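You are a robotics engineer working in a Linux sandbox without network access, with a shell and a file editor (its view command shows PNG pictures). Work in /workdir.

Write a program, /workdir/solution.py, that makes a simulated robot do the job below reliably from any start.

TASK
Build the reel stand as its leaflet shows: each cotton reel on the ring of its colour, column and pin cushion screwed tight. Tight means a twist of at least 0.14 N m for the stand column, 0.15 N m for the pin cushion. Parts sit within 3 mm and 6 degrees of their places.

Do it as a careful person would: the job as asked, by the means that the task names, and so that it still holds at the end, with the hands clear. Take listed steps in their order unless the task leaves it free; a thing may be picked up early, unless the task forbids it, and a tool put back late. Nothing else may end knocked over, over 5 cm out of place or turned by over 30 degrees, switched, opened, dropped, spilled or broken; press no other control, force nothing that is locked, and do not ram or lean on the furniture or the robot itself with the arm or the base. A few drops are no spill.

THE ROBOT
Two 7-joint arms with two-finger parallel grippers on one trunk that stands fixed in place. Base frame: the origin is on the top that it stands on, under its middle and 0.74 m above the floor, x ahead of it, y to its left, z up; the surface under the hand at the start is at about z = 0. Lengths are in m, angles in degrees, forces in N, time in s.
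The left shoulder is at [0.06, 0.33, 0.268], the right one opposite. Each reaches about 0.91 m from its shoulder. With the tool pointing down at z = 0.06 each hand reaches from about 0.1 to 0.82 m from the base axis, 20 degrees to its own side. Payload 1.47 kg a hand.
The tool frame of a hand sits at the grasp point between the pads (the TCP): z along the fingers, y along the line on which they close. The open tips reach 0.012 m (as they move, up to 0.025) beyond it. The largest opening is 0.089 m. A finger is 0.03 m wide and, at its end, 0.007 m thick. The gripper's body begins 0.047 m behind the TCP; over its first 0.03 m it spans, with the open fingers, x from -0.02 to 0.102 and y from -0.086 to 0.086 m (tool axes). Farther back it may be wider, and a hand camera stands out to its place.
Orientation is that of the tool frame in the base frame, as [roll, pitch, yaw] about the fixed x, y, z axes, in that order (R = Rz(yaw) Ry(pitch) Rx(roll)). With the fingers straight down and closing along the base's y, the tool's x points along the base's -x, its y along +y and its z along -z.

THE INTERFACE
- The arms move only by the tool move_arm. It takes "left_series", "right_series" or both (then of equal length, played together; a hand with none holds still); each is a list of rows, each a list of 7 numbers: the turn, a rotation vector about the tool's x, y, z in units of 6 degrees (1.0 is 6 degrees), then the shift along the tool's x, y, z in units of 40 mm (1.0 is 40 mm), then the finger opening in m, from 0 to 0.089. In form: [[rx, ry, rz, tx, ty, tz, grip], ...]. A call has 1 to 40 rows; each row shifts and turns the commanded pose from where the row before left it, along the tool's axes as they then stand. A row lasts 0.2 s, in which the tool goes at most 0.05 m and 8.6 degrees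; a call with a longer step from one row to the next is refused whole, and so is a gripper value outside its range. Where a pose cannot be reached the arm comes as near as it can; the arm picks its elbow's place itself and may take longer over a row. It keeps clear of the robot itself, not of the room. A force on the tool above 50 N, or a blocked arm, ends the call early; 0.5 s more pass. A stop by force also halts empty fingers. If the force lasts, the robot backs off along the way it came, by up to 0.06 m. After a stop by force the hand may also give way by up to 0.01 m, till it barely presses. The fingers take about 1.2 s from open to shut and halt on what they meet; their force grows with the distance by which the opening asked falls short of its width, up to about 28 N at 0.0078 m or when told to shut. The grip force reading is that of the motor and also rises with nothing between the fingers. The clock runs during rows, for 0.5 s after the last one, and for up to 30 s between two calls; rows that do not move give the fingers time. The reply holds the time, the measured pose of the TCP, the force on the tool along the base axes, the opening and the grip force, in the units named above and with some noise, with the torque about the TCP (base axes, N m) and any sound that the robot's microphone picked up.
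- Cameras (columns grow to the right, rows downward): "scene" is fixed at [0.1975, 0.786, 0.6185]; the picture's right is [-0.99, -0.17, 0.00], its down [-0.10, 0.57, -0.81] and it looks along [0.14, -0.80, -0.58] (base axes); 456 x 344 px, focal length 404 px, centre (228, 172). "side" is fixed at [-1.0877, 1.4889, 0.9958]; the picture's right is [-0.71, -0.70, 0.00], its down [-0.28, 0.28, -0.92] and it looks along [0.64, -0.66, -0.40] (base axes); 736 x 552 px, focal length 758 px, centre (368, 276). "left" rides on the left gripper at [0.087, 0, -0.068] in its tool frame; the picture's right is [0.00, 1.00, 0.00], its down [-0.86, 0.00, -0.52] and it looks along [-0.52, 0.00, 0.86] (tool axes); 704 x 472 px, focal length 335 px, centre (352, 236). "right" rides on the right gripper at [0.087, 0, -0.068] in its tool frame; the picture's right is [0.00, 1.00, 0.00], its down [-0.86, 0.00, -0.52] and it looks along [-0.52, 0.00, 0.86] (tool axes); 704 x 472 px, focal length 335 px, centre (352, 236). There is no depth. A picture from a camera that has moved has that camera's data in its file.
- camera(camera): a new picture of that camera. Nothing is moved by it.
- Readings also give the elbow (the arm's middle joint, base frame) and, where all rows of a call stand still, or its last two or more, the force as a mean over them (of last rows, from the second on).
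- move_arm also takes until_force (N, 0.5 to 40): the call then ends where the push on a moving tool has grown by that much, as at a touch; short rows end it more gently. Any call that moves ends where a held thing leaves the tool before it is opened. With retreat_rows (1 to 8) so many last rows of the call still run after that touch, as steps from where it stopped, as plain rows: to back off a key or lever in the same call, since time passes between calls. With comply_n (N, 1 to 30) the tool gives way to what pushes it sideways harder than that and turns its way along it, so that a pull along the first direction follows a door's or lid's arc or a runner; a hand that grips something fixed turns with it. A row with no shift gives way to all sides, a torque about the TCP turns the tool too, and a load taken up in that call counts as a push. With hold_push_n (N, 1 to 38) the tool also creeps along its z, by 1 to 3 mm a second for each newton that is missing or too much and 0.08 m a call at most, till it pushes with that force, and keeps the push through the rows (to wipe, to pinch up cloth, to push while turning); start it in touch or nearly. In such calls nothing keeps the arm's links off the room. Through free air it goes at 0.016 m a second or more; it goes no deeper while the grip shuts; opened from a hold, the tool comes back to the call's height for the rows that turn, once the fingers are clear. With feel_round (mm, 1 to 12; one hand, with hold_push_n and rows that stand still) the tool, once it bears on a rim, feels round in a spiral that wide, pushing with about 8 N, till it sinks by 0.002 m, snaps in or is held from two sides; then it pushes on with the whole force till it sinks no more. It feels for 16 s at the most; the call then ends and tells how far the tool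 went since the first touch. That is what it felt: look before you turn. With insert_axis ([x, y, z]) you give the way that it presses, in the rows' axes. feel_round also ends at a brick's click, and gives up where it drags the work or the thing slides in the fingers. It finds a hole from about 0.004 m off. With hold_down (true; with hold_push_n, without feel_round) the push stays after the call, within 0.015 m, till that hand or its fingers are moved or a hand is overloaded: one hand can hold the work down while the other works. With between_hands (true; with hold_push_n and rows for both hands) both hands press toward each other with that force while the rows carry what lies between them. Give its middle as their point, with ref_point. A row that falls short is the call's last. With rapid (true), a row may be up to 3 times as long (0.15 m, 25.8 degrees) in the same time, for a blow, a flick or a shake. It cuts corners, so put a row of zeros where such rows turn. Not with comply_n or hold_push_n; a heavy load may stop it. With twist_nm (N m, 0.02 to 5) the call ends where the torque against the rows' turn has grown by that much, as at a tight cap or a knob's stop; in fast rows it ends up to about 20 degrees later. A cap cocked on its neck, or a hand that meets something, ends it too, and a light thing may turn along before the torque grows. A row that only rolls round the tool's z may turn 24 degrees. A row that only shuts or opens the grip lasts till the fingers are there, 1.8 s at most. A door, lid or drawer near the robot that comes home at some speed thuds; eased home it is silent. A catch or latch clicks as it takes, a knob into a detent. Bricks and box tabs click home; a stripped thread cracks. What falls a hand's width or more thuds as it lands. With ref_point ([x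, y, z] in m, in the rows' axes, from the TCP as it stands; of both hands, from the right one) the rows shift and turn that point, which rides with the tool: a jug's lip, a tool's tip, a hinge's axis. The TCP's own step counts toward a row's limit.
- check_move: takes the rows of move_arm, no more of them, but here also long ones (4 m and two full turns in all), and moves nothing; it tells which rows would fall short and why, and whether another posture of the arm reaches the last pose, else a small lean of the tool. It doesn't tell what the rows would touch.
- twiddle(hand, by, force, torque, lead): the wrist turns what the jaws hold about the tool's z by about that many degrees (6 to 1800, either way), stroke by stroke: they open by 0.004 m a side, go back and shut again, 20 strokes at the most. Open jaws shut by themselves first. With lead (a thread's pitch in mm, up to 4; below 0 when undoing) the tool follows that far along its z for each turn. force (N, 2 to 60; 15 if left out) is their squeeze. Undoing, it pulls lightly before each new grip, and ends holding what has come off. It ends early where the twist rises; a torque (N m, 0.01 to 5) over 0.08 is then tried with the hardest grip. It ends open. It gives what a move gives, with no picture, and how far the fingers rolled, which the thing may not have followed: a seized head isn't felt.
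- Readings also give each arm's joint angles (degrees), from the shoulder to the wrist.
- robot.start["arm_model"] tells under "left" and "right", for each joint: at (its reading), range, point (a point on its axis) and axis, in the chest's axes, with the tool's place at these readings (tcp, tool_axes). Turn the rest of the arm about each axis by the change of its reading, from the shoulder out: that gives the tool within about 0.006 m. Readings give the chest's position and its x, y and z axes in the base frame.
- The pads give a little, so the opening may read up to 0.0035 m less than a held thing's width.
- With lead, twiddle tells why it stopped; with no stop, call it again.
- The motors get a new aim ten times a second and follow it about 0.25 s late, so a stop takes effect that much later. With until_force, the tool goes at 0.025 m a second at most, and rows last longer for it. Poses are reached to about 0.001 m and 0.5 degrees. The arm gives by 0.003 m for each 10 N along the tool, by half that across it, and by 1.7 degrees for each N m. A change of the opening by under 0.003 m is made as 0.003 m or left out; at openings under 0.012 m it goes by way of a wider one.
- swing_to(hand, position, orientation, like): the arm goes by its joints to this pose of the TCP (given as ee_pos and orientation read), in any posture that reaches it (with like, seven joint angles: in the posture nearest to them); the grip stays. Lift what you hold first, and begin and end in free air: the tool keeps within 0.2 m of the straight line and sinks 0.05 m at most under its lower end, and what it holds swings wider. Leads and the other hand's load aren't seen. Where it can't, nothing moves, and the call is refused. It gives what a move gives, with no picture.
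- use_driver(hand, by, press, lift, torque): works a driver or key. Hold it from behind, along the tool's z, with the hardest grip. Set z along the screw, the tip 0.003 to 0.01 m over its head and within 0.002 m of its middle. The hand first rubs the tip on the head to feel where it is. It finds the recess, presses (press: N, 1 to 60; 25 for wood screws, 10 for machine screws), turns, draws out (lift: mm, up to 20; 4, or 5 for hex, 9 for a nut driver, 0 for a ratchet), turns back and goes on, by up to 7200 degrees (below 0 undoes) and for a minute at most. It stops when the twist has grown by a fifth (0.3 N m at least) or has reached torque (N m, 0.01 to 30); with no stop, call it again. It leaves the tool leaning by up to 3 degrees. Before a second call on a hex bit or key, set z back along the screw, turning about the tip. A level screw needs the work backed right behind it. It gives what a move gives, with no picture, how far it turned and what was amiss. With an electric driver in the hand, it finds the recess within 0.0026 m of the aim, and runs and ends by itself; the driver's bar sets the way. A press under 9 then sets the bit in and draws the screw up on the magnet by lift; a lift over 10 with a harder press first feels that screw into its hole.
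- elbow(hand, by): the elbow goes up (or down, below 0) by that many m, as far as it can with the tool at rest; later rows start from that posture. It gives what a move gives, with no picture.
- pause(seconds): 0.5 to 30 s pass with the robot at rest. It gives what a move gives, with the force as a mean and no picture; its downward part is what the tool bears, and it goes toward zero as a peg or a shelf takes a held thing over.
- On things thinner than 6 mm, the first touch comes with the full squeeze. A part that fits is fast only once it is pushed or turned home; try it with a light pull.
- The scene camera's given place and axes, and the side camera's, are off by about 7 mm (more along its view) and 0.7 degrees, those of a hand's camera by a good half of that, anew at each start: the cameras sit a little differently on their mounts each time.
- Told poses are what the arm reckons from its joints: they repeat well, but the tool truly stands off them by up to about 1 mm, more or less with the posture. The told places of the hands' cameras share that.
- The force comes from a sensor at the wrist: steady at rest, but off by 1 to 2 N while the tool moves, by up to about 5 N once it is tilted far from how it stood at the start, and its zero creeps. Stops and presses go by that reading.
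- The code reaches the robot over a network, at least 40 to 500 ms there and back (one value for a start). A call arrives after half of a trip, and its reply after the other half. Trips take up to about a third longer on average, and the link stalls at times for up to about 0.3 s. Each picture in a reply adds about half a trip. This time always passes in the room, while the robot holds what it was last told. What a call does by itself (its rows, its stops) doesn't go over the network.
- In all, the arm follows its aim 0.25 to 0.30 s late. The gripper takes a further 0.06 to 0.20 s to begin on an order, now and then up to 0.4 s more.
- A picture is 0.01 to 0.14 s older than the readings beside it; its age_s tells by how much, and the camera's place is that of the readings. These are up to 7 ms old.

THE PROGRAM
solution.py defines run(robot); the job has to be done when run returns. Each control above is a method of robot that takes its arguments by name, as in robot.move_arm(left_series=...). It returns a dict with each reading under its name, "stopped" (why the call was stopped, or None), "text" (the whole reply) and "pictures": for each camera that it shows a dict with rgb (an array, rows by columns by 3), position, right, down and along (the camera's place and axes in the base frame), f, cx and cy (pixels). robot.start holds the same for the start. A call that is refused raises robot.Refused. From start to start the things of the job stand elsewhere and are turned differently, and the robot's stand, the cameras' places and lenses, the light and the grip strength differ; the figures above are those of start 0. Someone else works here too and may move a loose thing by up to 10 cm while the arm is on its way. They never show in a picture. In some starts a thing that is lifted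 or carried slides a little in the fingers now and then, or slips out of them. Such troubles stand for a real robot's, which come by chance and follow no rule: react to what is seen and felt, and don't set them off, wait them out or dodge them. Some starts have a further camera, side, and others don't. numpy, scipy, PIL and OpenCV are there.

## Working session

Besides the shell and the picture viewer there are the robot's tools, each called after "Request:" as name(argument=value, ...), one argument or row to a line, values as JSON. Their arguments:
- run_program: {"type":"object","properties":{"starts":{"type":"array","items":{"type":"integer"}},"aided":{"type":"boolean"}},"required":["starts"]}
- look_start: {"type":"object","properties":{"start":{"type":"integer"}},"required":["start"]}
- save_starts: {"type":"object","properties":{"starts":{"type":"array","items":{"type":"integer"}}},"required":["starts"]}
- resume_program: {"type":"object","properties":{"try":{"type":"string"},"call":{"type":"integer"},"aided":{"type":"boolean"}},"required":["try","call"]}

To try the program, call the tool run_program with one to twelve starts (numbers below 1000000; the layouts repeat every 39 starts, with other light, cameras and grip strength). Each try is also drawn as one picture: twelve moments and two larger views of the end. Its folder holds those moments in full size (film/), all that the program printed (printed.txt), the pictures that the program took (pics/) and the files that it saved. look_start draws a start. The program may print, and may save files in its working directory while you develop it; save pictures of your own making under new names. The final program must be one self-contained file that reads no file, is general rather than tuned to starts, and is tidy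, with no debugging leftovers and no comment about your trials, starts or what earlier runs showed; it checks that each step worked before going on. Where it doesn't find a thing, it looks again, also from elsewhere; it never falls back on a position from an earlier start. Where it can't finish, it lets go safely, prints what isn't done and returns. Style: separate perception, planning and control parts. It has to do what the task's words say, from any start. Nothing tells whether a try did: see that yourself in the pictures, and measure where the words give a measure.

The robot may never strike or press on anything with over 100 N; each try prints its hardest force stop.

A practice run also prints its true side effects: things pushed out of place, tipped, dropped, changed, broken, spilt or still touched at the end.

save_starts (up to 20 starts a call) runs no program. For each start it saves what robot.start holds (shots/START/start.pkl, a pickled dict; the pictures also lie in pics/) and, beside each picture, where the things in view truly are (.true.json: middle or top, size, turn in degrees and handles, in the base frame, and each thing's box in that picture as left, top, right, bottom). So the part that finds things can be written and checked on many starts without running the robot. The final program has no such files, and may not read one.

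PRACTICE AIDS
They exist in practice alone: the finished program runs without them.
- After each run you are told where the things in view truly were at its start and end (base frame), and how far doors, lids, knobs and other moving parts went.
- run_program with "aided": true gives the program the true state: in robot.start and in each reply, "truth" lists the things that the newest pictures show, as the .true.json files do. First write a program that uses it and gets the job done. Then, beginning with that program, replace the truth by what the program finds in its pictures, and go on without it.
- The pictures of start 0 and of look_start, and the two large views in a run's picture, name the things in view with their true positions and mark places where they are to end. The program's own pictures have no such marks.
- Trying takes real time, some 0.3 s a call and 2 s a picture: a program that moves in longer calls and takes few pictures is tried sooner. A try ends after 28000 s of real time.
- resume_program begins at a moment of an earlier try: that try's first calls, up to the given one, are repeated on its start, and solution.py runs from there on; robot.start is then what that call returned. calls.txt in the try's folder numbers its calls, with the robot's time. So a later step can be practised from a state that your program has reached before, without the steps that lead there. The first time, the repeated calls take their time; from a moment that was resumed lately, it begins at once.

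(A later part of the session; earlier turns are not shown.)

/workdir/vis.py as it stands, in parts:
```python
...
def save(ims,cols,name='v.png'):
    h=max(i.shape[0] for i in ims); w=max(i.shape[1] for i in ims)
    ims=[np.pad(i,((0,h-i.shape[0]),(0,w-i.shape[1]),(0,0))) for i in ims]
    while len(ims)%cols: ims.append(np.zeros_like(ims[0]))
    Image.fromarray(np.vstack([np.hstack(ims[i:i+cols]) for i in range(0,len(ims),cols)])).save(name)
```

Request:
run_program(
  starts=[2000,2003,2007,2010,2013,2016,2019,2022,2026,2029,2032,2036],
)

```text
start 2000: the program ran to its end; ended at 1328 s after 553 calls; force stops 0; side effects: none; picture: runs/030_start2000/film.png
truly, at the start (base frame, m): round stand foot middle [0.34, -0.02, 0.03], turned -90.0 degrees; reel pin middle [0.415, 0.265, 0.049], turned -90.0 degrees; cotton reel middle [0.448, -0.03, 0.031], turned 154.0 degrees; reel pin middle [0.415, 0.225, 0.049], turned -90.0 degrees; cotton reel middle [0.217, -0.026, 0.031], turned 44.0 degrees; reel pin middle [0.415, 0.185, 0.049], turned -90.0 degrees; cotton reel middle [0.255, -0.158, 0.031], turned 30.0 degrees; reel pin middle [0.415, 0.145, 0.049], turned -90.0 degrees; cotton reel middle [0.4, -0.24, 0.031], turned 109.0 degrees; reel pin middle [0.415, 0.105, 0.049], turned -90.0 degrees; cotton reel middle [0.562, -0.291, 0.022], turned 20.0 degrees; steel thimble middle [0.361, -0.297, 0.02], turned -20.0 degrees; button dish middle [0.181, 0.191, 0.016], turned 45.0 degrees; stand column middle [0.347, 0.242, 0.025], turned 123.0 degrees; pin cushion middle [0.185, -0.192, 0.029], turned 136.0 degrees; pin block middle [0.415, 0.185, 0.021], turned -90.0 degrees
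truly, at the end (base frame, m): round stand foot middle [0.34, -0.02, 0.03], turned -90.0 degrees; reel pin middle [0.313, -0.067, 0.053], turned -90.0 degrees; cotton reel middle [0.313, 0.026, 0.057], turned -101.0 degrees; reel pin middle [0.367, -0.067, 0.053], turned 155.0 degrees; cotton reel middle [0.368, 0.026, 0.057], turned -63.0 degrees; reel pin middle [0.394, -0.02, 0.053], turned -2.0 degrees; cotton reel middle [0.393, -0.019, 0.057], turned 45.0 degrees; reel pin middle [0.367, 0.027, 0.053], turned -90.0 degrees; cotton reel middle [0.368, -0.066, 0.057], turned 154.0 degrees; reel pin middle [0.313, 0.027, 0.053], turned 60.0 degrees; cotton reel middle [0.313, -0.066, 0.057], turned 39.0 degrees; steel thimble middle [0.286, -0.019, 0.046], turned 41.0 degrees; button dish middle [0.341, -0.019, 0.137], turned 33.0 degrees; stand column middle [0.34, -0.02, 0.09], turned -23.0 degrees; pin cushion middle [0.34, -0.02, 0.161], turned 120.0 degrees
The reel stand is built.

start 2003: the program ran to its end; ended at 1558 s after 675 calls; force stops 0; side effects: none; picture: runs/030_start2003/film.png
truly, at the start (base frame, m): round stand foot middle [0.325, -0.006, 0.03], turned -91.0 degrees; reel pin middle [0.407, 0.277, 0.049], turned -91.0 degrees; cotton reel middle [0.189, -0.1, 0.031], turned 75.0 degrees; reel pin middle [0.406, 0.237, 0.049], turned -91.0 degrees; cotton reel middle [0.188, -0.365, 0.022], turned 22.0 degrees; reel pin middle [0.405, 0.197, 0.049], turned -91.0 degrees; cotton reel middle [0.191, -0.271, 0.031], turned 125.0 degrees; reel pin middle [0.404, 0.157, 0.049], turned -91.0 degrees; cotton reel middle [0.493, -0.267, 0.014], turned -97.0 degrees; reel pin middle [0.403, 0.117, 0.049], turned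 -91.0 degrees; cotton reel middle [0.392, -0.258, 0.031], turned -71.0 degrees; steel thimble middle [0.285, -0.118, 0.02], turned -176.0 degrees; button dish middle [0.3, 0.14, 0.019], turned -55.0 degrees; stand column middle [0.439, 0.343, 0.016], turned -111.0 degrees; pin cushion middle [0.309, -0.259, 0.038], turned -44.0 degrees; pin block middle [0.405, 0.197, 0.021], turned -91.0 degrees
truly, at the end (base frame, m): round stand foot middle [0.325, -0.006, 0.03], turned -91.0 degrees; reel pin middle [0.297, -0.052, 0.053], turned 146.0 degrees; cotton reel middle [0.299, 0.041, 0.057], turned -30.0 degrees; reel pin middle [0.351, -0.053, 0.053], turned -91.0 degrees; cotton reel middle [0.353, 0.041, 0.057], turned 51.0 degrees; reel pin middle [0.379, -0.007, 0.053], turned -151.0 degrees; cotton reel middle [0.379, -0.008, 0.057], turned 113.0 degrees; reel pin middle [0.353, 0.04, 0.053], turned -1.0 degrees; cotton reel middle [0.351, -0.053, 0.057], turned -147.0 degrees; reel pin middle [0.299, 0.041, 0.053], turned -167.0 degrees; cotton reel middle [0.298, -0.052, 0.057], turned -101.0 degrees; steel thimble middle [0.272, -0.005, 0.046], turned 109.0 degrees; button dish middle [0.326, -0.006, 0.137], turned -56.0 degrees; stand column middle [0.325, -0.006, 0.09], turned -154.0 degrees; pin cushion middle [0.325, -0.006, 0.161], turned -81.0 degrees
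Setback with the blue reel: a move ended early (stopped in row 5 (left hand): the held thing left the tool; the commanded pose is now the measured one).
Setback with the thimble: a swing ended early (stopped (right hand): the held thing left the tool; the commanded pose is now the measured one).
The reel stand is built.

start 2007: the program ran to its end; ended at 1625 s after 656 calls; force stops 0; side effects: none; picture: runs/030_start2007/film.png
truly, at the start (base frame, m): round stand foot middle [0.324, 0.042, 0.03], turned -86.0 degrees; reel pin middle [0.38, 0.331, 0.049], turned -86.0 degrees; cotton reel middle [0.242, 0.21, 0.031], turned -56.0 degrees; reel pin middle [0.383, 0.292, 0.049], turned -86.0 degrees; cotton reel middle [0.162, -0.246, 0.014], turned 101.0 degrees; reel pin middle [0.385, 0.252, 0.049], turned -86.0 degrees; cotton reel middle [0.323, -0.227, 0.031], turned 42.0 degrees; reel pin middle [0.388, 0.212, 0.049], turned -86.0 degrees; cotton reel middle [0.425, -0.304, 0.014], turned 8.0 degrees; reel pin middle [0.39, 0.172, 0.049], turned -86.0 degrees; cotton reel middle [0.465, -0.217, 0.031], turned -28.0 degrees; steel thimble middle [0.165, -0.151, 0.011], turned 30.0 degrees; button dish middle [0.18, -0.01, 0.017], turned 60.0 degrees; stand column middle [0.325, 0.172, 0.025], turned -143.0 degrees; pin cushion middle [0.44, -0.137, 0.038], turned -37.0 degrees; pin block middle [0.385, 0.252, 0.021], turned -86.0 degrees
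truly, at the end (base frame, m): round stand foot middle [0.324, 0.042, 0.03], turned -87.0 degrees; reel pin middle [0.3, -0.006, 0.053], turned -130.0 degrees; cotton reel middle [0.294, 0.088, 0.057], turned 109.0 degrees; reel pin middle [0.354, -0.003, 0.053], turned -53.0 degrees; cotton reel middle [0.348, 0.09, 0.057], turned 80.0 degrees; reel pin middle [0.378, 0.046, 0.053], turned -131.0 degrees; cotton reel middle [0.378, 0.046, 0.057], turned 21.0 degrees; reel pin middle [0.348, 0.091, 0.053], turned -98.0 degrees; cotton reel middle [0.354, -0.003, 0.057], turned 177.0 degrees; reel pin middle [0.294, 0.088, 0.053], turned -101.0 degrees; cotton reel middle [0.3, -0.005, 0.057], turned -59.0 degrees; steel thimble middle [0.27, 0.039, 0.046], turned 19.0 degrees; button dish middle [0.325, 0.042, 0.137], turned 56.0 degrees; stand column middle [0.324, 0.042, 0.09], turned -118.0 degrees; pin cushion middle [0.324, 0.042, 0.161], turned -59.0 degrees
The reel stand is built.

start 2010: the program ran to its end; ended at 1278 s after 538 calls; force stops 0; side effects: none; picture: runs/030_start2010/film.png
truly, at the start (base frame, m): round stand foot middle [0.324, -0.093, 0.03], turned -93.0 degrees; reel pin middle [0.413, 0.188, 0.049], turned -93.0 degrees; cotton reel middle [0.344, -0.226, 0.031], turned -107.0 degrees; reel pin middle [0.411, 0.148, 0.049], turned -93.0 degrees; cotton reel middle [0.326, -0.469, 0.022], turned 73.0 degrees; reel pin middle [0.409, 0.108, 0.049], turned -93.0 degrees; cotton reel middle [0.198, -0.111, 0.031], turned -120.0 degrees; reel pin middle [0.407, 0.068, 0.049], turned -93.0 degrees; cotton reel middle [0.278, -0.352, 0.031], turned -95.0 degrees; reel pin middle [0.405, 0.028, 0.049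], turned -93.0 degrees; cotton reel middle [0.401, -0.46, 0.022], turned -137.0 degrees; steel thimble middle [0.234, -0.301, 0.02], turned -77.0 degrees; button dish middle [0.205, 0.05, 0.019], turned -82.0 degrees; stand column middle [0.319, 0.192, 0.025], turned -73.0 degrees; pin cushion middle [0.183, -0.221, 0.038], turned -47.0 degrees; pin block middle [0.409, 0.108, 0.021], turned -93.0 degrees
truly, at the end (base frame, m): round stand foot middle [0.324, -0.093, 0.03], turned -93.0 degrees; reel pin middle [0.294, -0.138, 0.053], turned -153.0 degrees; cotton reel middle [0.3, -0.045, 0.057], turned 133.0 degrees; reel pin middle [0.348, -0.141, 0.053], turned -63.0 degrees; cotton reel middle [0.353, -0.048, 0.057], turned 43.0 degrees; reel pin middle [0.378, -0.096, 0.053], turned -18.0 degrees; cotton reel middle [0.377, -0.097, 0.057], turned 180.0 degrees; reel pin middle [0.353, -0.048, 0.053], turned -168.0 degrees; cotton reel middle [0.348, -0.14, 0.057], turned -6.0 degrees; reel pin middle [0.299, -0.045, 0.053], turned -4.0 degrees; cotton reel middle [0.294, -0.137, 0.057], turned 163.0 degrees; steel thimble middle [0.27, -0.09, 0.046], turned 58.0 degrees; button dish middle [0.323, -0.093, 0.137], turned -79.0 degrees; stand column middle [0.324, -0.093, 0.09], turned -156.0 degrees; pin cushion middle [0.324, -0.093, 0.161], turned -52.0 degrees
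The reel stand is built.

start 2013: the program ran to its end; ended at 1322 s after 579 calls; force stops 0; side effects: none; picture: runs/030_start2013/film.png
truly, at the start (base frame, m): round stand foot middle [0.3, 0.002, 0.03], turned -84.0 degrees; reel pin middle [0.344, 0.293, 0.049], turned -84.0 degrees; cotton reel middle [0.189, -0.021, 0.031], turned -95.0 degrees; reel pin middle [0.348, 0.253, 0.049], turned -84.0 degrees; cotton reel middle [0.479, -0.378, 0.022], turned -45.0 degrees; reel pin middle [0.353, 0.214, 0.049], turned -84.0 degrees; cotton reel middle [0.466, -0.274, 0.031], turned -88.0 degrees; reel pin middle [0.357, 0.174, 0.049], turned -84.0 degrees; cotton reel middle [0.338, -0.374, 0.022], turned -5.0 degrees; reel pin middle [0.361, 0.134, 0.049], turned -84.0 degrees; cotton reel middle [0.19, -0.071, 0.031], turned -154.0 degrees; steel thimble middle [0.425, -0.373, 0.011], turned -43.0 degrees; button dish middle [0.212, 0.168, 0.019], turned -9.0 degrees; stand column middle [0.175, 0.026, 0.024], turned -52.0 degrees; pin cushion middle [0.115, -0.237, 0.028], turned 69.0 degrees; pin block middle [0.353, 0.214, 0.021], turned -84.0 degrees
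truly, at the end (base frame, m): round stand foot middle [0.3, 0.002, 0.03], turned -84.0 degrees; reel pin middle [0.278, -0.047, 0.053], turned 174.0 degrees; cotton reel middle [0.269, 0.045, 0.057], turned 114.0 degrees; reel pin middle [0.332, -0.042, 0.053], turned -158.0 degrees; cotton reel middle [0.321, 0.052, 0.057], turned -63.0 degrees; reel pin middle [0.354, 0.007, 0.053], turned -71.0 degrees; cotton reel middle [0.353, 0.008, 0.057], turned 164.0 degrees; reel pin middle [0.322, 0.052, 0.053], turned -83.0 degrees; cotton reel middle [0.331, -0.041, 0.057], turned -51.0 degrees; reel pin middle [0.268, 0.045, 0.053], turned -94.0 degrees; cotton reel middle [0.278, -0.047, 0.057], turned 86.0 degrees; steel thimble middle [0.246, -0.004, 0.046], turned 121.0 degrees; button dish middle [0.3, 0.003, 0.137], turned -6.0 degrees; stand column middle [0.3, 0.002, 0.09], turned -128.0 degrees; pin cushion middle [0.3, 0.002, 0.161], turned -55.0 degrees
The reel stand is built.

start 2016: the program ran to its end; ended at 1219 s after 505 calls; force stops 0; side effects: none; picture: runs/030_start2016/film.png
truly, at the start (base frame, m): round stand foot middle [0.336, -0.166, 0.03], turned -94.0 degrees; reel pin middle [0.43, 0.113, 0.049], turned -94.0 degrees; cotton reel middle [0.413, -0.414, 0.031], turned -3.0 degrees; reel pin middle [0.427, 0.073, 0.049], turned -94.0 degrees; cotton reel middle [0.214, -0.476, 0.031], turned -51.0 degrees; reel pin middle [0.425, 0.033, 0.049], turned -94.0 degrees; cotton reel middle [0.45, -0.165, 0.031], turned 68.0 degrees; reel pin middle [0.422, -0.007, 0.049], turned -94.0 degrees; cotton reel middle [0.222, -0.22, 0.031], turned -74.0 degrees; reel pin middle [0.419, -0.046, 0.049], turned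 -94.0 degrees; cotton reel middle [0.287, -0.418, 0.031], turned 85.0 degrees; steel thimble middle [0.46, -0.257, 0.02], turned -23.0 degrees; button dish middle [0.204, 0.038, 0.018], turned -174.0 degrees; stand column middle [0.257, 0.143, 0.024], turned -175.0 degrees; pin cushion middle [0.405, -0.464, 0.038], turned 10.0 degrees; reel stand leaflet middle [0.61, -0.12, 0.133], turned -90.0 degrees
truly, at the end (base frame, m): round stand foot middle [0.336, -0.166, 0.03], turned -94.0 degrees; reel pin middle [0.306, -0.21, 0.053], turned -80.0 degrees; cotton reel middle [0.313, -0.118, 0.057], turned -132.0 degrees; reel pin middle [0.36, -0.214, 0.053], turned -96.0 degrees; cotton reel middle [0.365, -0.12, 0.057], turned -172.0 degrees; reel pin middle [0.39, -0.17, 0.053], turned -125.0 degrees; cotton reel middle [0.39, -0.17, 0.057], turned 68.0 degrees; reel pin middle [0.366, -0.121, 0.053], turned -94.0 degrees; cotton reel middle [0.361, -0.214, 0.057], turned 126.0 degrees; reel pin middle [0.313, -0.117, 0.053], turned -140.0 degrees; cotton reel middle [0.306, -0.21, 0.057], turned -5.0 degrees; steel thimble middle [0.282, -0.162, 0.046], turned 96.0 degrees; button dish middle [0.337, -0.166, 0.137], turned -169.0 degrees; stand column middle [0.336, -0.166, 0.09], turned -173.0 degrees; pin cushion middle [0.336, -0.166, 0.161], turned -8.0 degrees
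The reel stand is built.

start 2019: the program ran to its end; ended at 1260 s after 555 calls; force stops 0; side effects: none; picture: runs/030_start2019/film.png
truly, at the start (base frame, m): round stand foot middle [0.29, -0.064, 0.03], turned -91.0 degrees; reel pin middle [0.371, 0.22, 0.049], turned -91.0 degrees; cotton reel middle [0.18, -0.322, 0.031], turned 139.0 degrees; reel pin middle [0.37, 0.18, 0.049], turned -91.0 degrees; cotton reel middle [0.3, -0.258, 0.031], turned -162.0 degrees; reel pin middle [0.369, 0.14, 0.049], turned -91.0 degrees; cotton reel middle [0.213, -0.229, 0.031], turned 25.0 degrees; reel pin middle [0.368, 0.1, 0.049], turned -91.0 degrees; cotton reel middle [0.297, -0.178, 0.031], turned 139.0 degrees; reel pin middle [0.368, 0.06, 0.049], turned -91.0 degrees; cotton reel middle [0.246, -0.303, 0.031], turned -154.0 degrees; steel thimble middle [0.155, -0.246, 0.02], turned 144.0 degrees; button dish middle [0.278, 0.081, 0.019], turned -115.0 degrees; stand column middle [0.17, 0.073, 0.024], turned -59.0 degrees; pin cushion middle [0.318, -0.371, 0.038], turned -121.0 degrees; reel stand leaflet middle [0.557, -0.093, 0.133], turned -89.0 degrees
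truly, at the end (base frame, m): round stand foot middle [0.29, -0.064, 0.03], turned -91.0 degrees; reel pin middle [0.262, -0.11, 0.053], turned -151.0 degrees; cotton reel middle [0.263, -0.018, 0.057], turned -145.0 degrees; reel pin middle [0.317, -0.111, 0.053], turned -50.0 degrees; cotton reel middle [0.317, -0.018, 0.057], turned -163.0 degrees; reel pin middle [0.344, -0.065, 0.053], turned -128.0 degrees; cotton reel middle [0.343, -0.064, 0.057], turned -34.0 degrees; reel pin middle [0.318, -0.018, 0.053], turned -116.0 degrees; cotton reel middle [0.316, -0.11, 0.057], turned 170.0 degrees; reel pin middle [0.264, -0.017, 0.053], turned 9.0 degrees; cotton reel middle [0.263, -0.109, 0.057], turned 117.0 degrees; steel thimble middle [0.236, -0.063, 0.046], turned -96.0 degrees; button dish middle [0.29, -0.064, 0.137], turned -117.0 degrees; stand column middle [0.29, -0.064, 0.09], turned -147.0 degrees; pin cushion middle [0.29, -0.064, 0.161], turned -172.0 degrees
The reel stand is built.

start 2022: the program ran to its end; ended at 1347 s after 581 calls; force stops 0; side effects: none; picture: runs/030_start2022/film.png
truly, at the start (base frame, m): round stand foot middle [0.23, 0.049, 0.03], turned 76.0 degrees; reel pin middle [0.414, 0.333, 0.049], turned -90.0 degrees; cotton reel middle [0.312, -0.318, 0.022], turned -85.0 degrees; reel pin middle [0.414, 0.293, 0.049], turned -90.0 degrees; cotton reel middle [0.288, -0.073, 0.031], turned 178.0 degrees; reel pin middle [0.414, 0.253, 0.049], turned -90.0 degrees; cotton reel middle [0.472, -0.14, 0.031], turned -26.0 degrees; reel pin middle [0.414, 0.213, 0.049], turned -90.0 degrees; cotton reel middle [0.171, -0.2, 0.014], turned -100.0 degrees; reel pin middle [0.413, 0.173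, 0.049], turned -90.0 degrees; cotton reel middle [0.351, 0.092, 0.031], turned -87.0 degrees; steel thimble middle [0.432, -0.218, 0.02], turned -36.0 degrees; button dish middle [0.284, 0.23, 0.019], turned -111.0 degrees; stand column middle [0.428, 0.096, 0.025], turned -45.0 degrees; pin cushion middle [0.274, -0.148, 0.038], turned 25.0 degrees; reel stand leaflet middle [0.61, 0.03, 0.133], turned -90.0 degrees
truly, at the end (base frame, m): round stand foot middle [0.251, 0.048, 0.03], turned 76.0 degrees; reel pin middle [0.288, 0.087, 0.053], turned -75.0 degrees; cotton reel middle [0.266, -0.003, 0.057], turned -39.0 degrees; reel pin middle [0.236, 0.1, 0.053], turned -75.0 degrees; cotton reel middle [0.213, 0.01, 0.057], turned 134.0 degrees; reel pin middle [0.198, 0.061, 0.053], turned -135.0 degrees; cotton reel middle [0.199, 0.061, 0.057], turned 5.0 degrees; reel pin middle [0.213, 0.009, 0.053], turned -90.0 degrees; cotton reel middle [0.236, 0.101, 0.057], turned 13.0 degrees; reel pin middle [0.265, -0.004, 0.053], turned -90.0 degrees; cotton reel middle [0.288, 0.087, 0.057], turned -72.0 degrees; steel thimble middle [0.304, 0.035, 0.046], turned 39.0 degrees; button dish middle [0.251, 0.048, 0.137], turned -127.0 degrees; stand column middle [0.251, 0.048, 0.09], turned -20.0 degrees; pin cushion middle [0.251, 0.048, 0.161], turned -32.0 degrees
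The reel stand is built.

start 2026: the program ran to its end; ended at 1590 s after 639 calls; force stops 0; side effects: none; picture: runs/030_start2026/film.png
truly, at the start (base frame, m): round stand foot middle [0.251, -0.013, 0.03], turned 49.0 degrees; reel pin middle [0.387, 0.287, 0.049], turned -88.0 degrees; cotton reel middle [0.493, -0.374, 0.022], turned 25.0 degrees; reel pin middle [0.389, 0.247, 0.049], turned -88.0 degrees; cotton reel middle [0.421, -0.213, 0.031], turned -57.0 degrees; reel pin middle [0.39, 0.207, 0.049], turned -88.0 degrees; cotton reel middle [0.317, -0.152, 0.031], turned -171.0 degrees; reel pin middle [0.392, 0.167, 0.049], turned -88.0 degrees; cotton reel middle [0.216, -0.374, 0.022], turned -93.0 degrees; reel pin middle [0.393, 0.127, 0.049], turned -88.0 degrees; cotton reel middle [0.321, -0.365, 0.022], turned 23.0 degrees; steel thimble middle [0.132, -0.163, 0.009], turned 104.0 degrees; button dish middle [0.238, 0.149, 0.019], turned 90.0 degrees; stand column middle [0.277, 0.306, 0.023], turned -47.0 degrees; pin cushion middle [0.042, -0.211, 0.023], turned 97.0 degrees; pin block middle [0.39, 0.207, 0.021], turned -88.0 degrees
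truly, at the end (base frame, m): round stand foot middle [0.252, -0.013, 0.03], turned 48.0 degrees; reel pin middle [0.303, 0.004, 0.053], turned -148.0 degrees; cotton reel middle [0.241, -0.065, 0.057], turned -61.0 degrees; reel pin middle [0.262, 0.04, 0.053], turned -27.0 degrees; cotton reel middle [0.201, -0.029, 0.057], turned 153.0 degrees; reel pin middle [0.211, 0.023, 0.053], turned -148.0 degrees; cotton reel middle [0.211, 0.023, 0.057], turned -167.0 degrees; reel pin middle [0.2, -0.03, 0.053], turned -2.0 degrees; cotton reel middle [0.261, 0.039, 0.057], turned 8.0 degrees; reel pin middle [0.24, -0.066, 0.053], turned 179.0 degrees; cotton reel middle [0.303, 0.004, 0.057], turned -175.0 degrees; steel thimble middle [0.293, -0.049, 0.046], turned 156.0 degrees; button dish middle [0.251, -0.013, 0.137], turned 93.0 degrees; stand column middle [0.252, -0.013, 0.09], turned -6.0 degrees; pin cushion middle [0.252, -0.013, 0.161], turned 22.0 degrees
Setback with the purple reel: a swing ended early (stopped (right hand): the held thing left the tool; the commanded pose is now the measured one).
Setback with the thimble: there is no free way for the arm.
The reel stand is built.

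start 2029: the program ran to its end; ended at 1378 s after 622 calls; force stops 0; side effects: none; picture: runs/030_start2029/film.png
truly, at the start (base frame, m): round stand foot middle [0.34, -0.12, 0.03], turned -90.0 degrees; reel pin middle [0.415, 0.165, 0.049], turned -90.0 degrees; cotton reel middle [0.234, -0.467, 0.014], turned 175.0 degrees; reel pin middle [0.415, 0.125, 0.049], turned -90.0 degrees; cotton reel middle [0.18, -0.025, 0.022], turned 162.0 degrees; reel pin middle [0.415, 0.085, 0.049], turned -90.0 degrees; cotton reel middle [0.326, -0.233, 0.031], turned 68.0 degrees; reel pin middle [0.415, 0.045, 0.049], turned -90.0 degrees; cotton reel middle [0.272, -0.303, 0.031], turned -38.0 degrees; reel pin middle [0.415, 0.005, 0.049], turned -90.0 degrees; cotton reel middle [0.307, -0.489, 0.014], turned -173.0 degrees; steel thimble middle [0.368, -0.377, 0.02], turned 110.0 degrees; button dish middle [0.189, -0.181, 0.017], turned -179.0 degrees; stand column middle [0.283, 0.203, 0.023], turned 42.0 degrees; pin cushion middle [0.46, -0.162, 0.038], turned 81.0 degrees; pin block middle [0.415, 0.085, 0.021], turned -90.0 degrees
truly, at the end (base frame, m): round stand foot middle [0.338, -0.118, 0.03], turned -94.0 degrees; reel pin middle [0.307, -0.162, 0.053], turned -90.0 degrees; cotton reel middle [0.315, -0.069, 0.057], turned 85.0 degrees; reel pin middle [0.361, -0.167, 0.053], turned -136.0 degrees; cotton reel middle [0.368, -0.073, 0.057], turned 29.0 degrees; reel pin middle [0.392, -0.122, 0.053], turned -75.0 degrees; cotton reel middle [0.392, -0.122, 0.057], turned 114.0 degrees; reel pin middle [0.368, -0.074, 0.053], turned -90.0 degrees; cotton reel middle [0.362, -0.167, 0.057], turned -126.0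 degrees; reel pin middle [0.315, -0.069, 0.053], turned -105.0 degrees; cotton reel middle [0.307, -0.162, 0.057], turned -22.0 degrees; steel thimble middle [0.284, -0.114, 0.046], turned 35.0 degrees; button dish middle [0.337, -0.118, 0.137], turned -136.0 degrees; stand column middle [0.338, -0.118, 0.09], turned -18.0 degrees; pin cushion middle [0.338, -0.118, 0.161], turned 53.0 degrees
The reel stand is built.

start 2032: the program ran to its end; ended at 1406 s after 553 calls; force stops 0; side effects: none; picture: runs/030_start2032/film.png
truly, at the start (base frame, m): round stand foot middle [0.334, -0.051, 0.03], turned -86.0 degrees; reel pin middle [0.391, 0.238, 0.049], turned -86.0 degrees; cotton reel middle [0.324, -0.326, 0.031], turned 177.0 degrees; reel pin middle [0.394, 0.198, 0.049], turned -86.0 degrees; cotton reel middle [0.43, -0.315, 0.031], turned 113.0 degrees; reel pin middle [0.396, 0.158, 0.049], turned -86.0 degrees; cotton reel middle [0.452, -0.025, 0.031], turned 36.0 degrees; reel pin middle [0.399, 0.118, 0.049], turned -86.0 degrees; cotton reel middle [0.22, -0.186, 0.031], turned 7.0 degrees; reel pin middle [0.401, 0.078, 0.049], turned -86.0 degrees; cotton reel middle [0.487, -0.463, 0.022], turned 75.0 degrees; steel thimble middle [0.236, -0.391, 0.01], turned -176.0 degrees; button dish middle [0.182, 0.099, 0.018], turned 77.0 degrees; stand column middle [0.171, -0.005, 0.02], turned -86.0 degrees; pin cushion middle [0.422, -0.436, 0.029], turned 103.0 degrees; pin block middle [0.396, 0.158, 0.021], turned -86.0 degrees
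truly, at the end (base frame, m): round stand foot middle [0.334, -0.051, 0.03], turned -86.0 degrees; reel pin middle [0.311, -0.1, 0.053], turned -161.0 degrees; cotton reel middle [0.305, -0.007, 0.057], turned 71.0 degrees; reel pin middle [0.364, -0.096, 0.053], turned -41.0 degrees; cotton reel middle [0.358, -0.003, 0.057], turned 98.0 degrees; reel pin middle [0.388, -0.047, 0.053], turned -101.0 degrees; cotton reel middle [0.388, -0.047, 0.057], turned 52.0 degrees; reel pin middle [0.358, -0.003, 0.053], turned -70.0 degrees; cotton reel middle [0.365, -0.096, 0.057], turned -110.0 degrees; reel pin middle [0.304, -0.006, 0.053], turned -55.0 degrees; cotton reel middle [0.31, -0.099, 0.057], turned -16.0 degrees; steel thimble middle [0.281, -0.054, 0.046], turned -139.0 degrees; button dish middle [0.335, -0.051, 0.137], turned 75.0 degrees; stand column middle [0.334, -0.051, 0.09], turned 28.0 degrees; pin cushion middle [0.334, -0.051, 0.161], turned 78.0 degrees
The reel stand is built.

start 2036: the program ran to its end; ended at 1547 s after 673 calls; force stops 0; side effects: none; picture: runs/030_start2036/film.png
truly, at the start (base frame, m): round stand foot middle [0.305, -0.051, 0.03], turned -1.0 degrees; reel pin middle [0.42, 0.27, 0.049], turned -91.0 degrees; cotton reel middle [0.157, -0.327, 0.014], turned 84.0 degrees; reel pin middle [0.419, 0.23, 0.049], turned -91.0 degrees; cotton reel middle [0.277, -0.379, 0.022], turned 111.0 degrees; reel pin middle [0.419, 0.19, 0.049], turned -91.0 degrees; cotton reel middle [0.437, -0.224, 0.031], turned -102.0 degrees; reel pin middle [0.418, 0.15, 0.049], turned -91.0 degrees; cotton reel middle [0.226, -0.217, 0.031], turned -103.0 degrees; reel pin middle [0.418, 0.11,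 0.049], turned -91.0 degrees; cotton reel middle [0.207, -0.166, 0.031], turned 105.0 degrees; steel thimble middle [0.228, -0.363, 0.011], turned -106.0 degrees; button dish middle [0.193, 0.089, 0.017], turned 3.0 degrees; stand column middle [0.274, 0.325, 0.02], turned 163.0 degrees; pin cushion middle [0.343, -0.253, 0.038], turned 13.0 degrees; pin block middle [0.419, 0.19, 0.021], turned -91.0 degrees
truly, at the end (base frame, m): round stand foot middle [0.305, -0.051, 0.03], turned -1.0 degrees; reel pin middle [0.351, -0.079, 0.053], turned -91.0 degrees; cotton reel middle [0.259, -0.077, 0.057], turned 171.0 degrees; reel pin middle [0.352, -0.025, 0.053], turned -151.0 degrees; cotton reel middle [0.259, -0.024, 0.057], turned 50.0 degrees; reel pin middle [0.306, 0.003, 0.053], turned 29.0 degrees; cotton reel middle [0.306, 0.003, 0.057], turned -117.0 degrees; reel pin middle [0.258, -0.024, 0.053], turned -61.0 degrees; cotton reel middle [0.351, -0.025, 0.057], turned -165.0 degrees; reel pin middle [0.258, -0.077, 0.053], turned -127.0 degrees; cotton reel middle [0.35, -0.078, 0.057], turned 75.0 degrees; steel thimble middle [0.304, -0.104, 0.046], turned -151.0 degrees; button dish middle [0.304, -0.051, 0.137], turned -6.0 degrees; stand column middle [0.305, -0.051, 0.09], turned 159.0 degrees; pin cushion middle [0.305, -0.051, 0.161], turned -23.0 degrees
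Setback with the red reel: a swing ended early (stopped (left hand): the held thing left the tool; the commanded pose is now the measured one).
Setback with the red reel: a move ended early (stopped in row 5 (right hand): the held thing left the tool; the commanded pose is now the measured one).
Setback with the red reel: a swing ended early (stopped (right hand): the held thing left the tool; the commanded pose is now the measured one).
The reel stand is built.
```

```bash
cd /workdir && md5sum solution.py plain_030.py; ls runs/030_start2000 runs/030_start2000/film; grep -n twiddle runs/030_start2000/calls.txt | cut -c1-260; python3 -c "
from PIL import Image; import glob
for f in sorted(glob.glob('runs/030_start2000/film/*'))[-3:]+['runs/030_start2000/film.png']: print(f,Image.open(f).size)"
```

```text
39411192a91a634f7055901e4f236444  solution.py
39411192a91a634f7055901e4f236444  plain_030.py
runs/030_start2000:
calls.txt
film
film.png
pics
printed.txt
solution.py

runs/030_start2000/film:
00_0s.png
01_41s.png
02_84s.png
03_118s.png
04_174s.png
05_247s.png
06_431s.png
07_600s.png
08_829s.png
09_969s.png
10_1153s.png
11_1328s.png
136:136 281.5 s twiddle
137:137 321.2 s twiddle
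138:138 365.7 s twiddle
139:139 378.8 s twiddle
533:533 1152.8 s twiddle
534:534 1195.3 s twiddle
535:535 1238.3 s twiddle
536:536 1280.9 s twiddle
537:537 1294.0 s twiddle
538:538 1307.6 s twiddle
runs/030_start2000/film/09_969s.png (640, 400)
runs/030_start2000/film/10_1153s.png (640, 400)
runs/030_start2000/film/11_1328s.png (640, 400)
runs/030_start2000/film.png (1280, 1000)
```

View /workdir/runs/030_start2036/film.png

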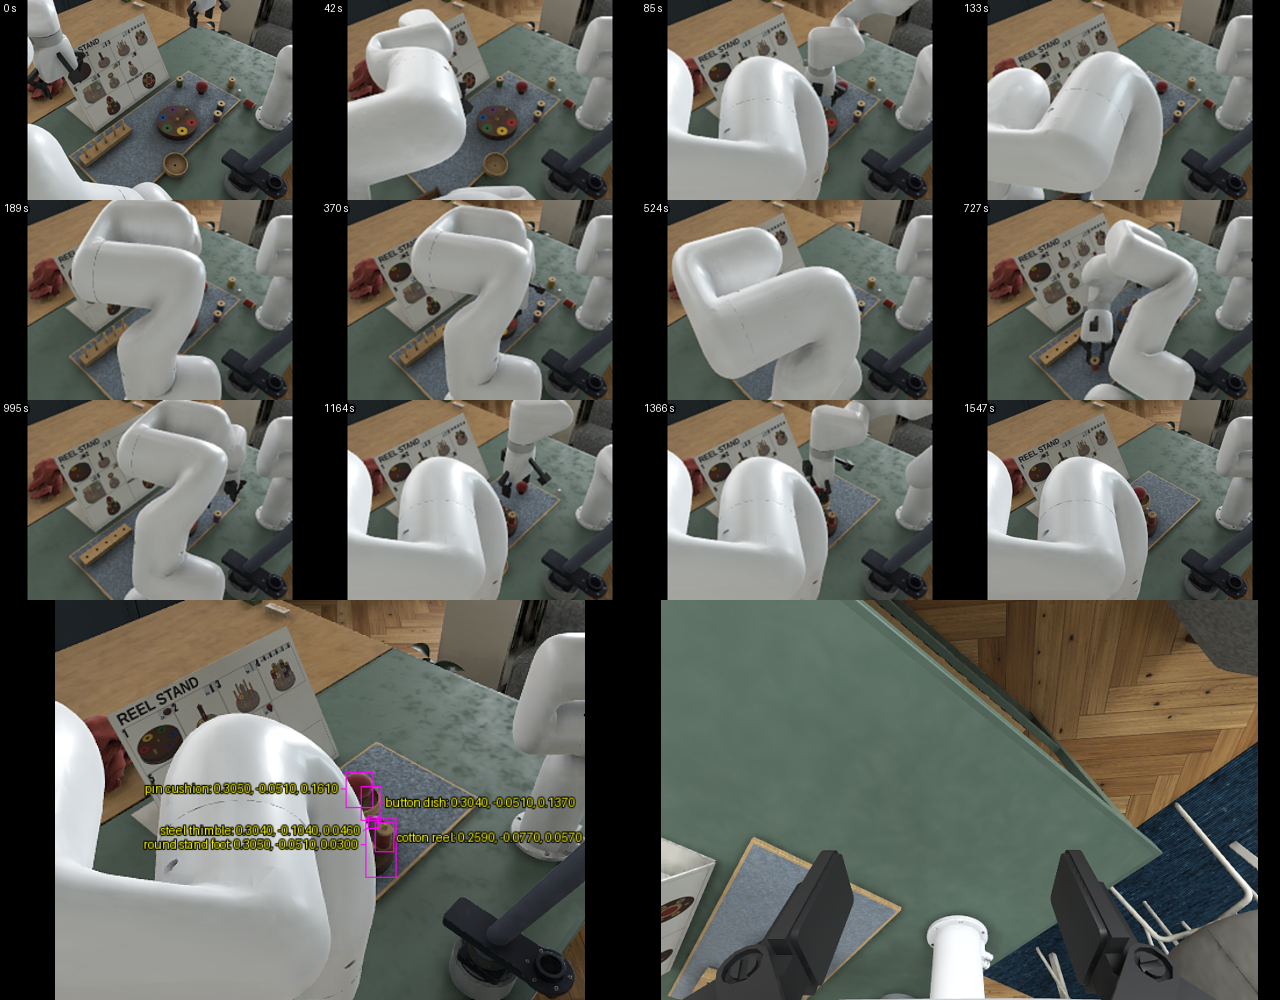

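```bash
cd /workdir && cat > t_sheet.py <<'E'
import sys,glob
from PIL import Image, ImageDraw
ds=sorted(glob.glob('runs/%s_start*'%sys.argv[1]))
for k in range(0,len(ds),6):
    sheet=Image.new('RGB',(6*300,2*380+380))
    for i,d in enumerate(ds[k:k+6]):
        ps=sorted(glob.glob(d+'/pics/*.png'),key=lambda p:int(p.split('/')[-1].split('_')[0]))[-3:]
        for j,p in enumerate(ps):
            im=Image.open(p).convert('RGB').crop((352-120,0,352+120,304)).resize((300,380),Image.LANCZOS)
            sheet.paste(im,(300*i,380*j))
        ImageDraw.Draw(sheet).text((300*i+4,4),d.split('start')[-1],fill=(255,255,0))
    sheet.save('sheet%d.png'%(k//6))
E
python3 t_sheet.py 030
```

```text
(no output)
```

View /workdir/sheet0.png

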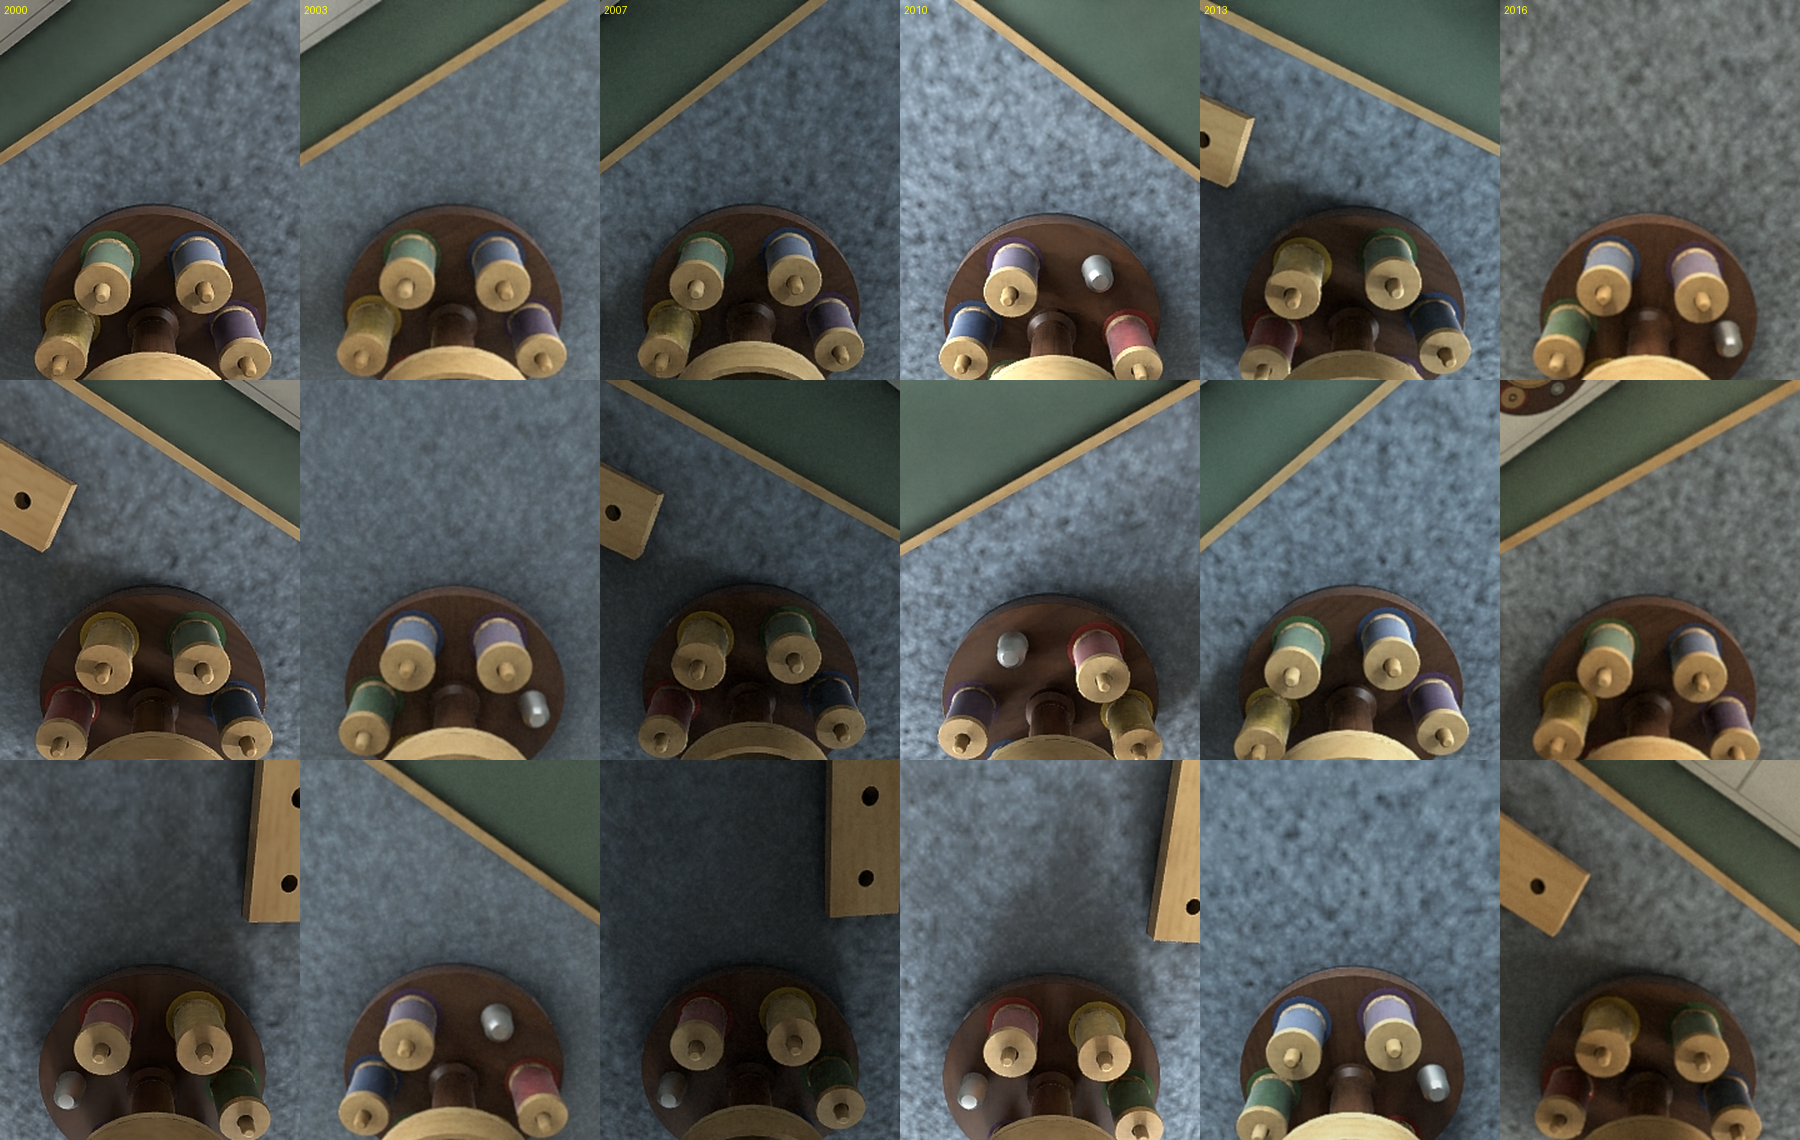

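View /workdir/sheet1.png

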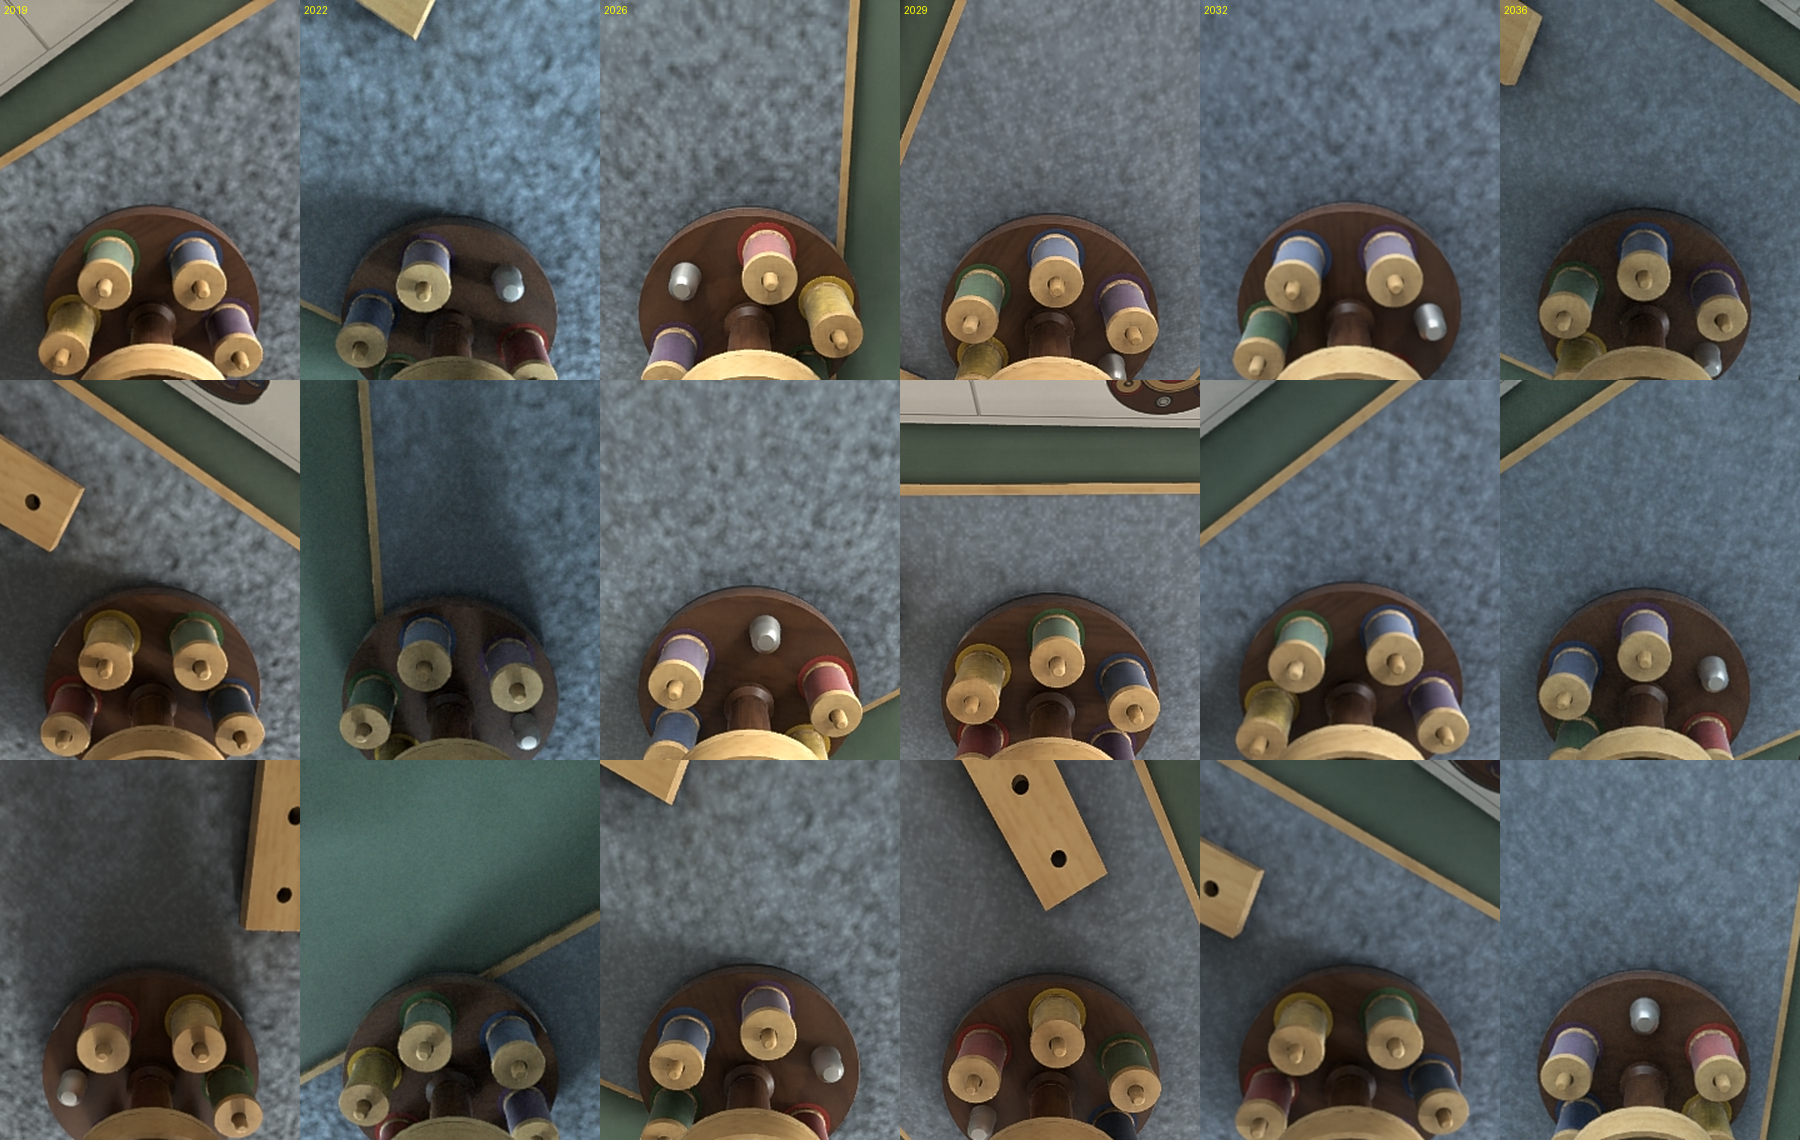

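```bash
cd /workdir && cat > t_sheet2.py <<'E'
import sys,glob
from PIL import Image, ImageDraw
ds=sorted(glob.glob('runs/%s_start*'%sys.argv[1]))
sheet=Image.new('RGB',(6*250,2*330))
for i,d in enumerate(ds):
    p=sorted(glob.glob(d+'/pics/*.png'),key=lambda p:int(p.split('/')[-1].split('_')[0]))[-3]
    sheet.paste(Image.open(p).convert('RGB').crop((352-125,142,352+125,472)),(250*(i%6),330*(i//6)))
    ImageDraw.Draw(sheet).text((250*(i%6)+4,330*(i//6)+4),d.split('start')[-1],fill=(255,255,0))
sheet.save('sheet2.png')
E
python3 t_sheet2.py 030; for d in runs/030_start*; do echo $d $(grep twiddle $d/calls.txt | awk '{printf "%s ", $2}') ; done; grep -h "torque" runs/028_start597/log.txt runs/024_start58*/log.txt | grep stopped | cut -c1-330 | head -6
```

```text
runs/030_start2000 281.5 321.2 365.7 378.8 1152.8 1195.3 1238.3 1280.9 1294.0 1307.6
runs/030_start2003 225.4 266.4 303.6 316.2 1370.7 1414.1 1458.0 1502.6 1516.1 1530.2
runs/030_start2007 252.3 293.4 331.3 344.1 1441.7 1485.8 1528.8 1572.6 1586.3 1600.0
runs/030_start2010 224.4 264.5 309.7 322.2 1103.0 1144.0 1185.5 1227.2 1240.2 1254.0
runs/030_start2013 265.2 304.3 341.7 353.9 1139.3 1181.6 1224.0 1266.9 1290.2 1302.9
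runs/030_start2016 233.1 273.4 311.4 323.8 1053.2 1094.5 1136.6 1187.8 1201.2
runs/030_start2019 250.2 289.6 326.2 338.6 1086.1 1128.5 1170.8 1213.3 1227.0 1240.5
runs/030_start2022 311.6 350.0 385.4 397.9 1164.6 1205.6 1247.0 1288.6 1310.8 1325.4
runs/030_start2026 260.1 301.6 347.0 358.9 1406.9 1448.1 1489.4 1530.3 1544.1 1564.6
runs/030_start2029 231.7 271.4 308.4 320.9 1207.8 1250.7 1293.9 1345.0 1359.1
runs/030_start2032 284.9 327.3 366.5 379.3 1228.5 1271.8 1314.3 1357.0 1370.8 1384.3
runs/030_start2036 235.8 276.1 312.4 325.0 1366.0 1408.7 1449.6 1490.7 1514.3 1527.3
 1703 c66 p12   reply right ['hand', 'by', 'force', 'torque', 'lead'] (296.2,-47.6,182.4) op 0.0732 F [ 0.8 -1.  -0.3] fingers rolled: 11.0 | strokes: 2 | stopped: the twist at the wrist rose to the torque asked for
 1716 c67 p12   reply right ['hand', 'by', 'force', 'torque', 'lead'] (296.3,-47.3,182.5) op 0.0732 F [ 0.9 -0.9 -0.2] fingers rolled: 1.0 | strokes: 2 | stopped: the twist at the wrist rose to the torque asked for
  411 c156 p40   reply left ['hand', 'by', 'force', 'torque', 'lead'] (238.1,29.9,122.1) op 0.0435 F [-0.5 -0.2  0.1] fingers rolled: 358.0 | strokes: 5 | stopped: the twist at the wrist rose to the torque asked for
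  424 c157 p40   reply left ['hand', 'by', 'force', 'torque', 'lead'] (238.1,30.1,122.0) op 0.0435 F [-0.7 -0.2  0.1] fingers rolled: 1.0 | strokes: 2 | stopped: the twist at the wrist rose to the torque asked for
 1364 c537 p125   reply right ['hand', 'by', 'force', 'torque', 'lead'] (239.0,30.1,184.3) op 0.0736 F [0.6 0.1 0.1] fingers rolled: 10.0 | strokes: 2 | stopped: the twist at the wrist rose to the torque asked for
 1385 c538 p125   reply right ['hand', 'by', 'force', 'torque', 'lead'] (238.6,30.7,184.8) op 0.0739 F [0.8 0.1 0. ] fingers rolled: 1.0 | strokes: 2 | stopped: the twist at the wrist rose to the torque asked for
```

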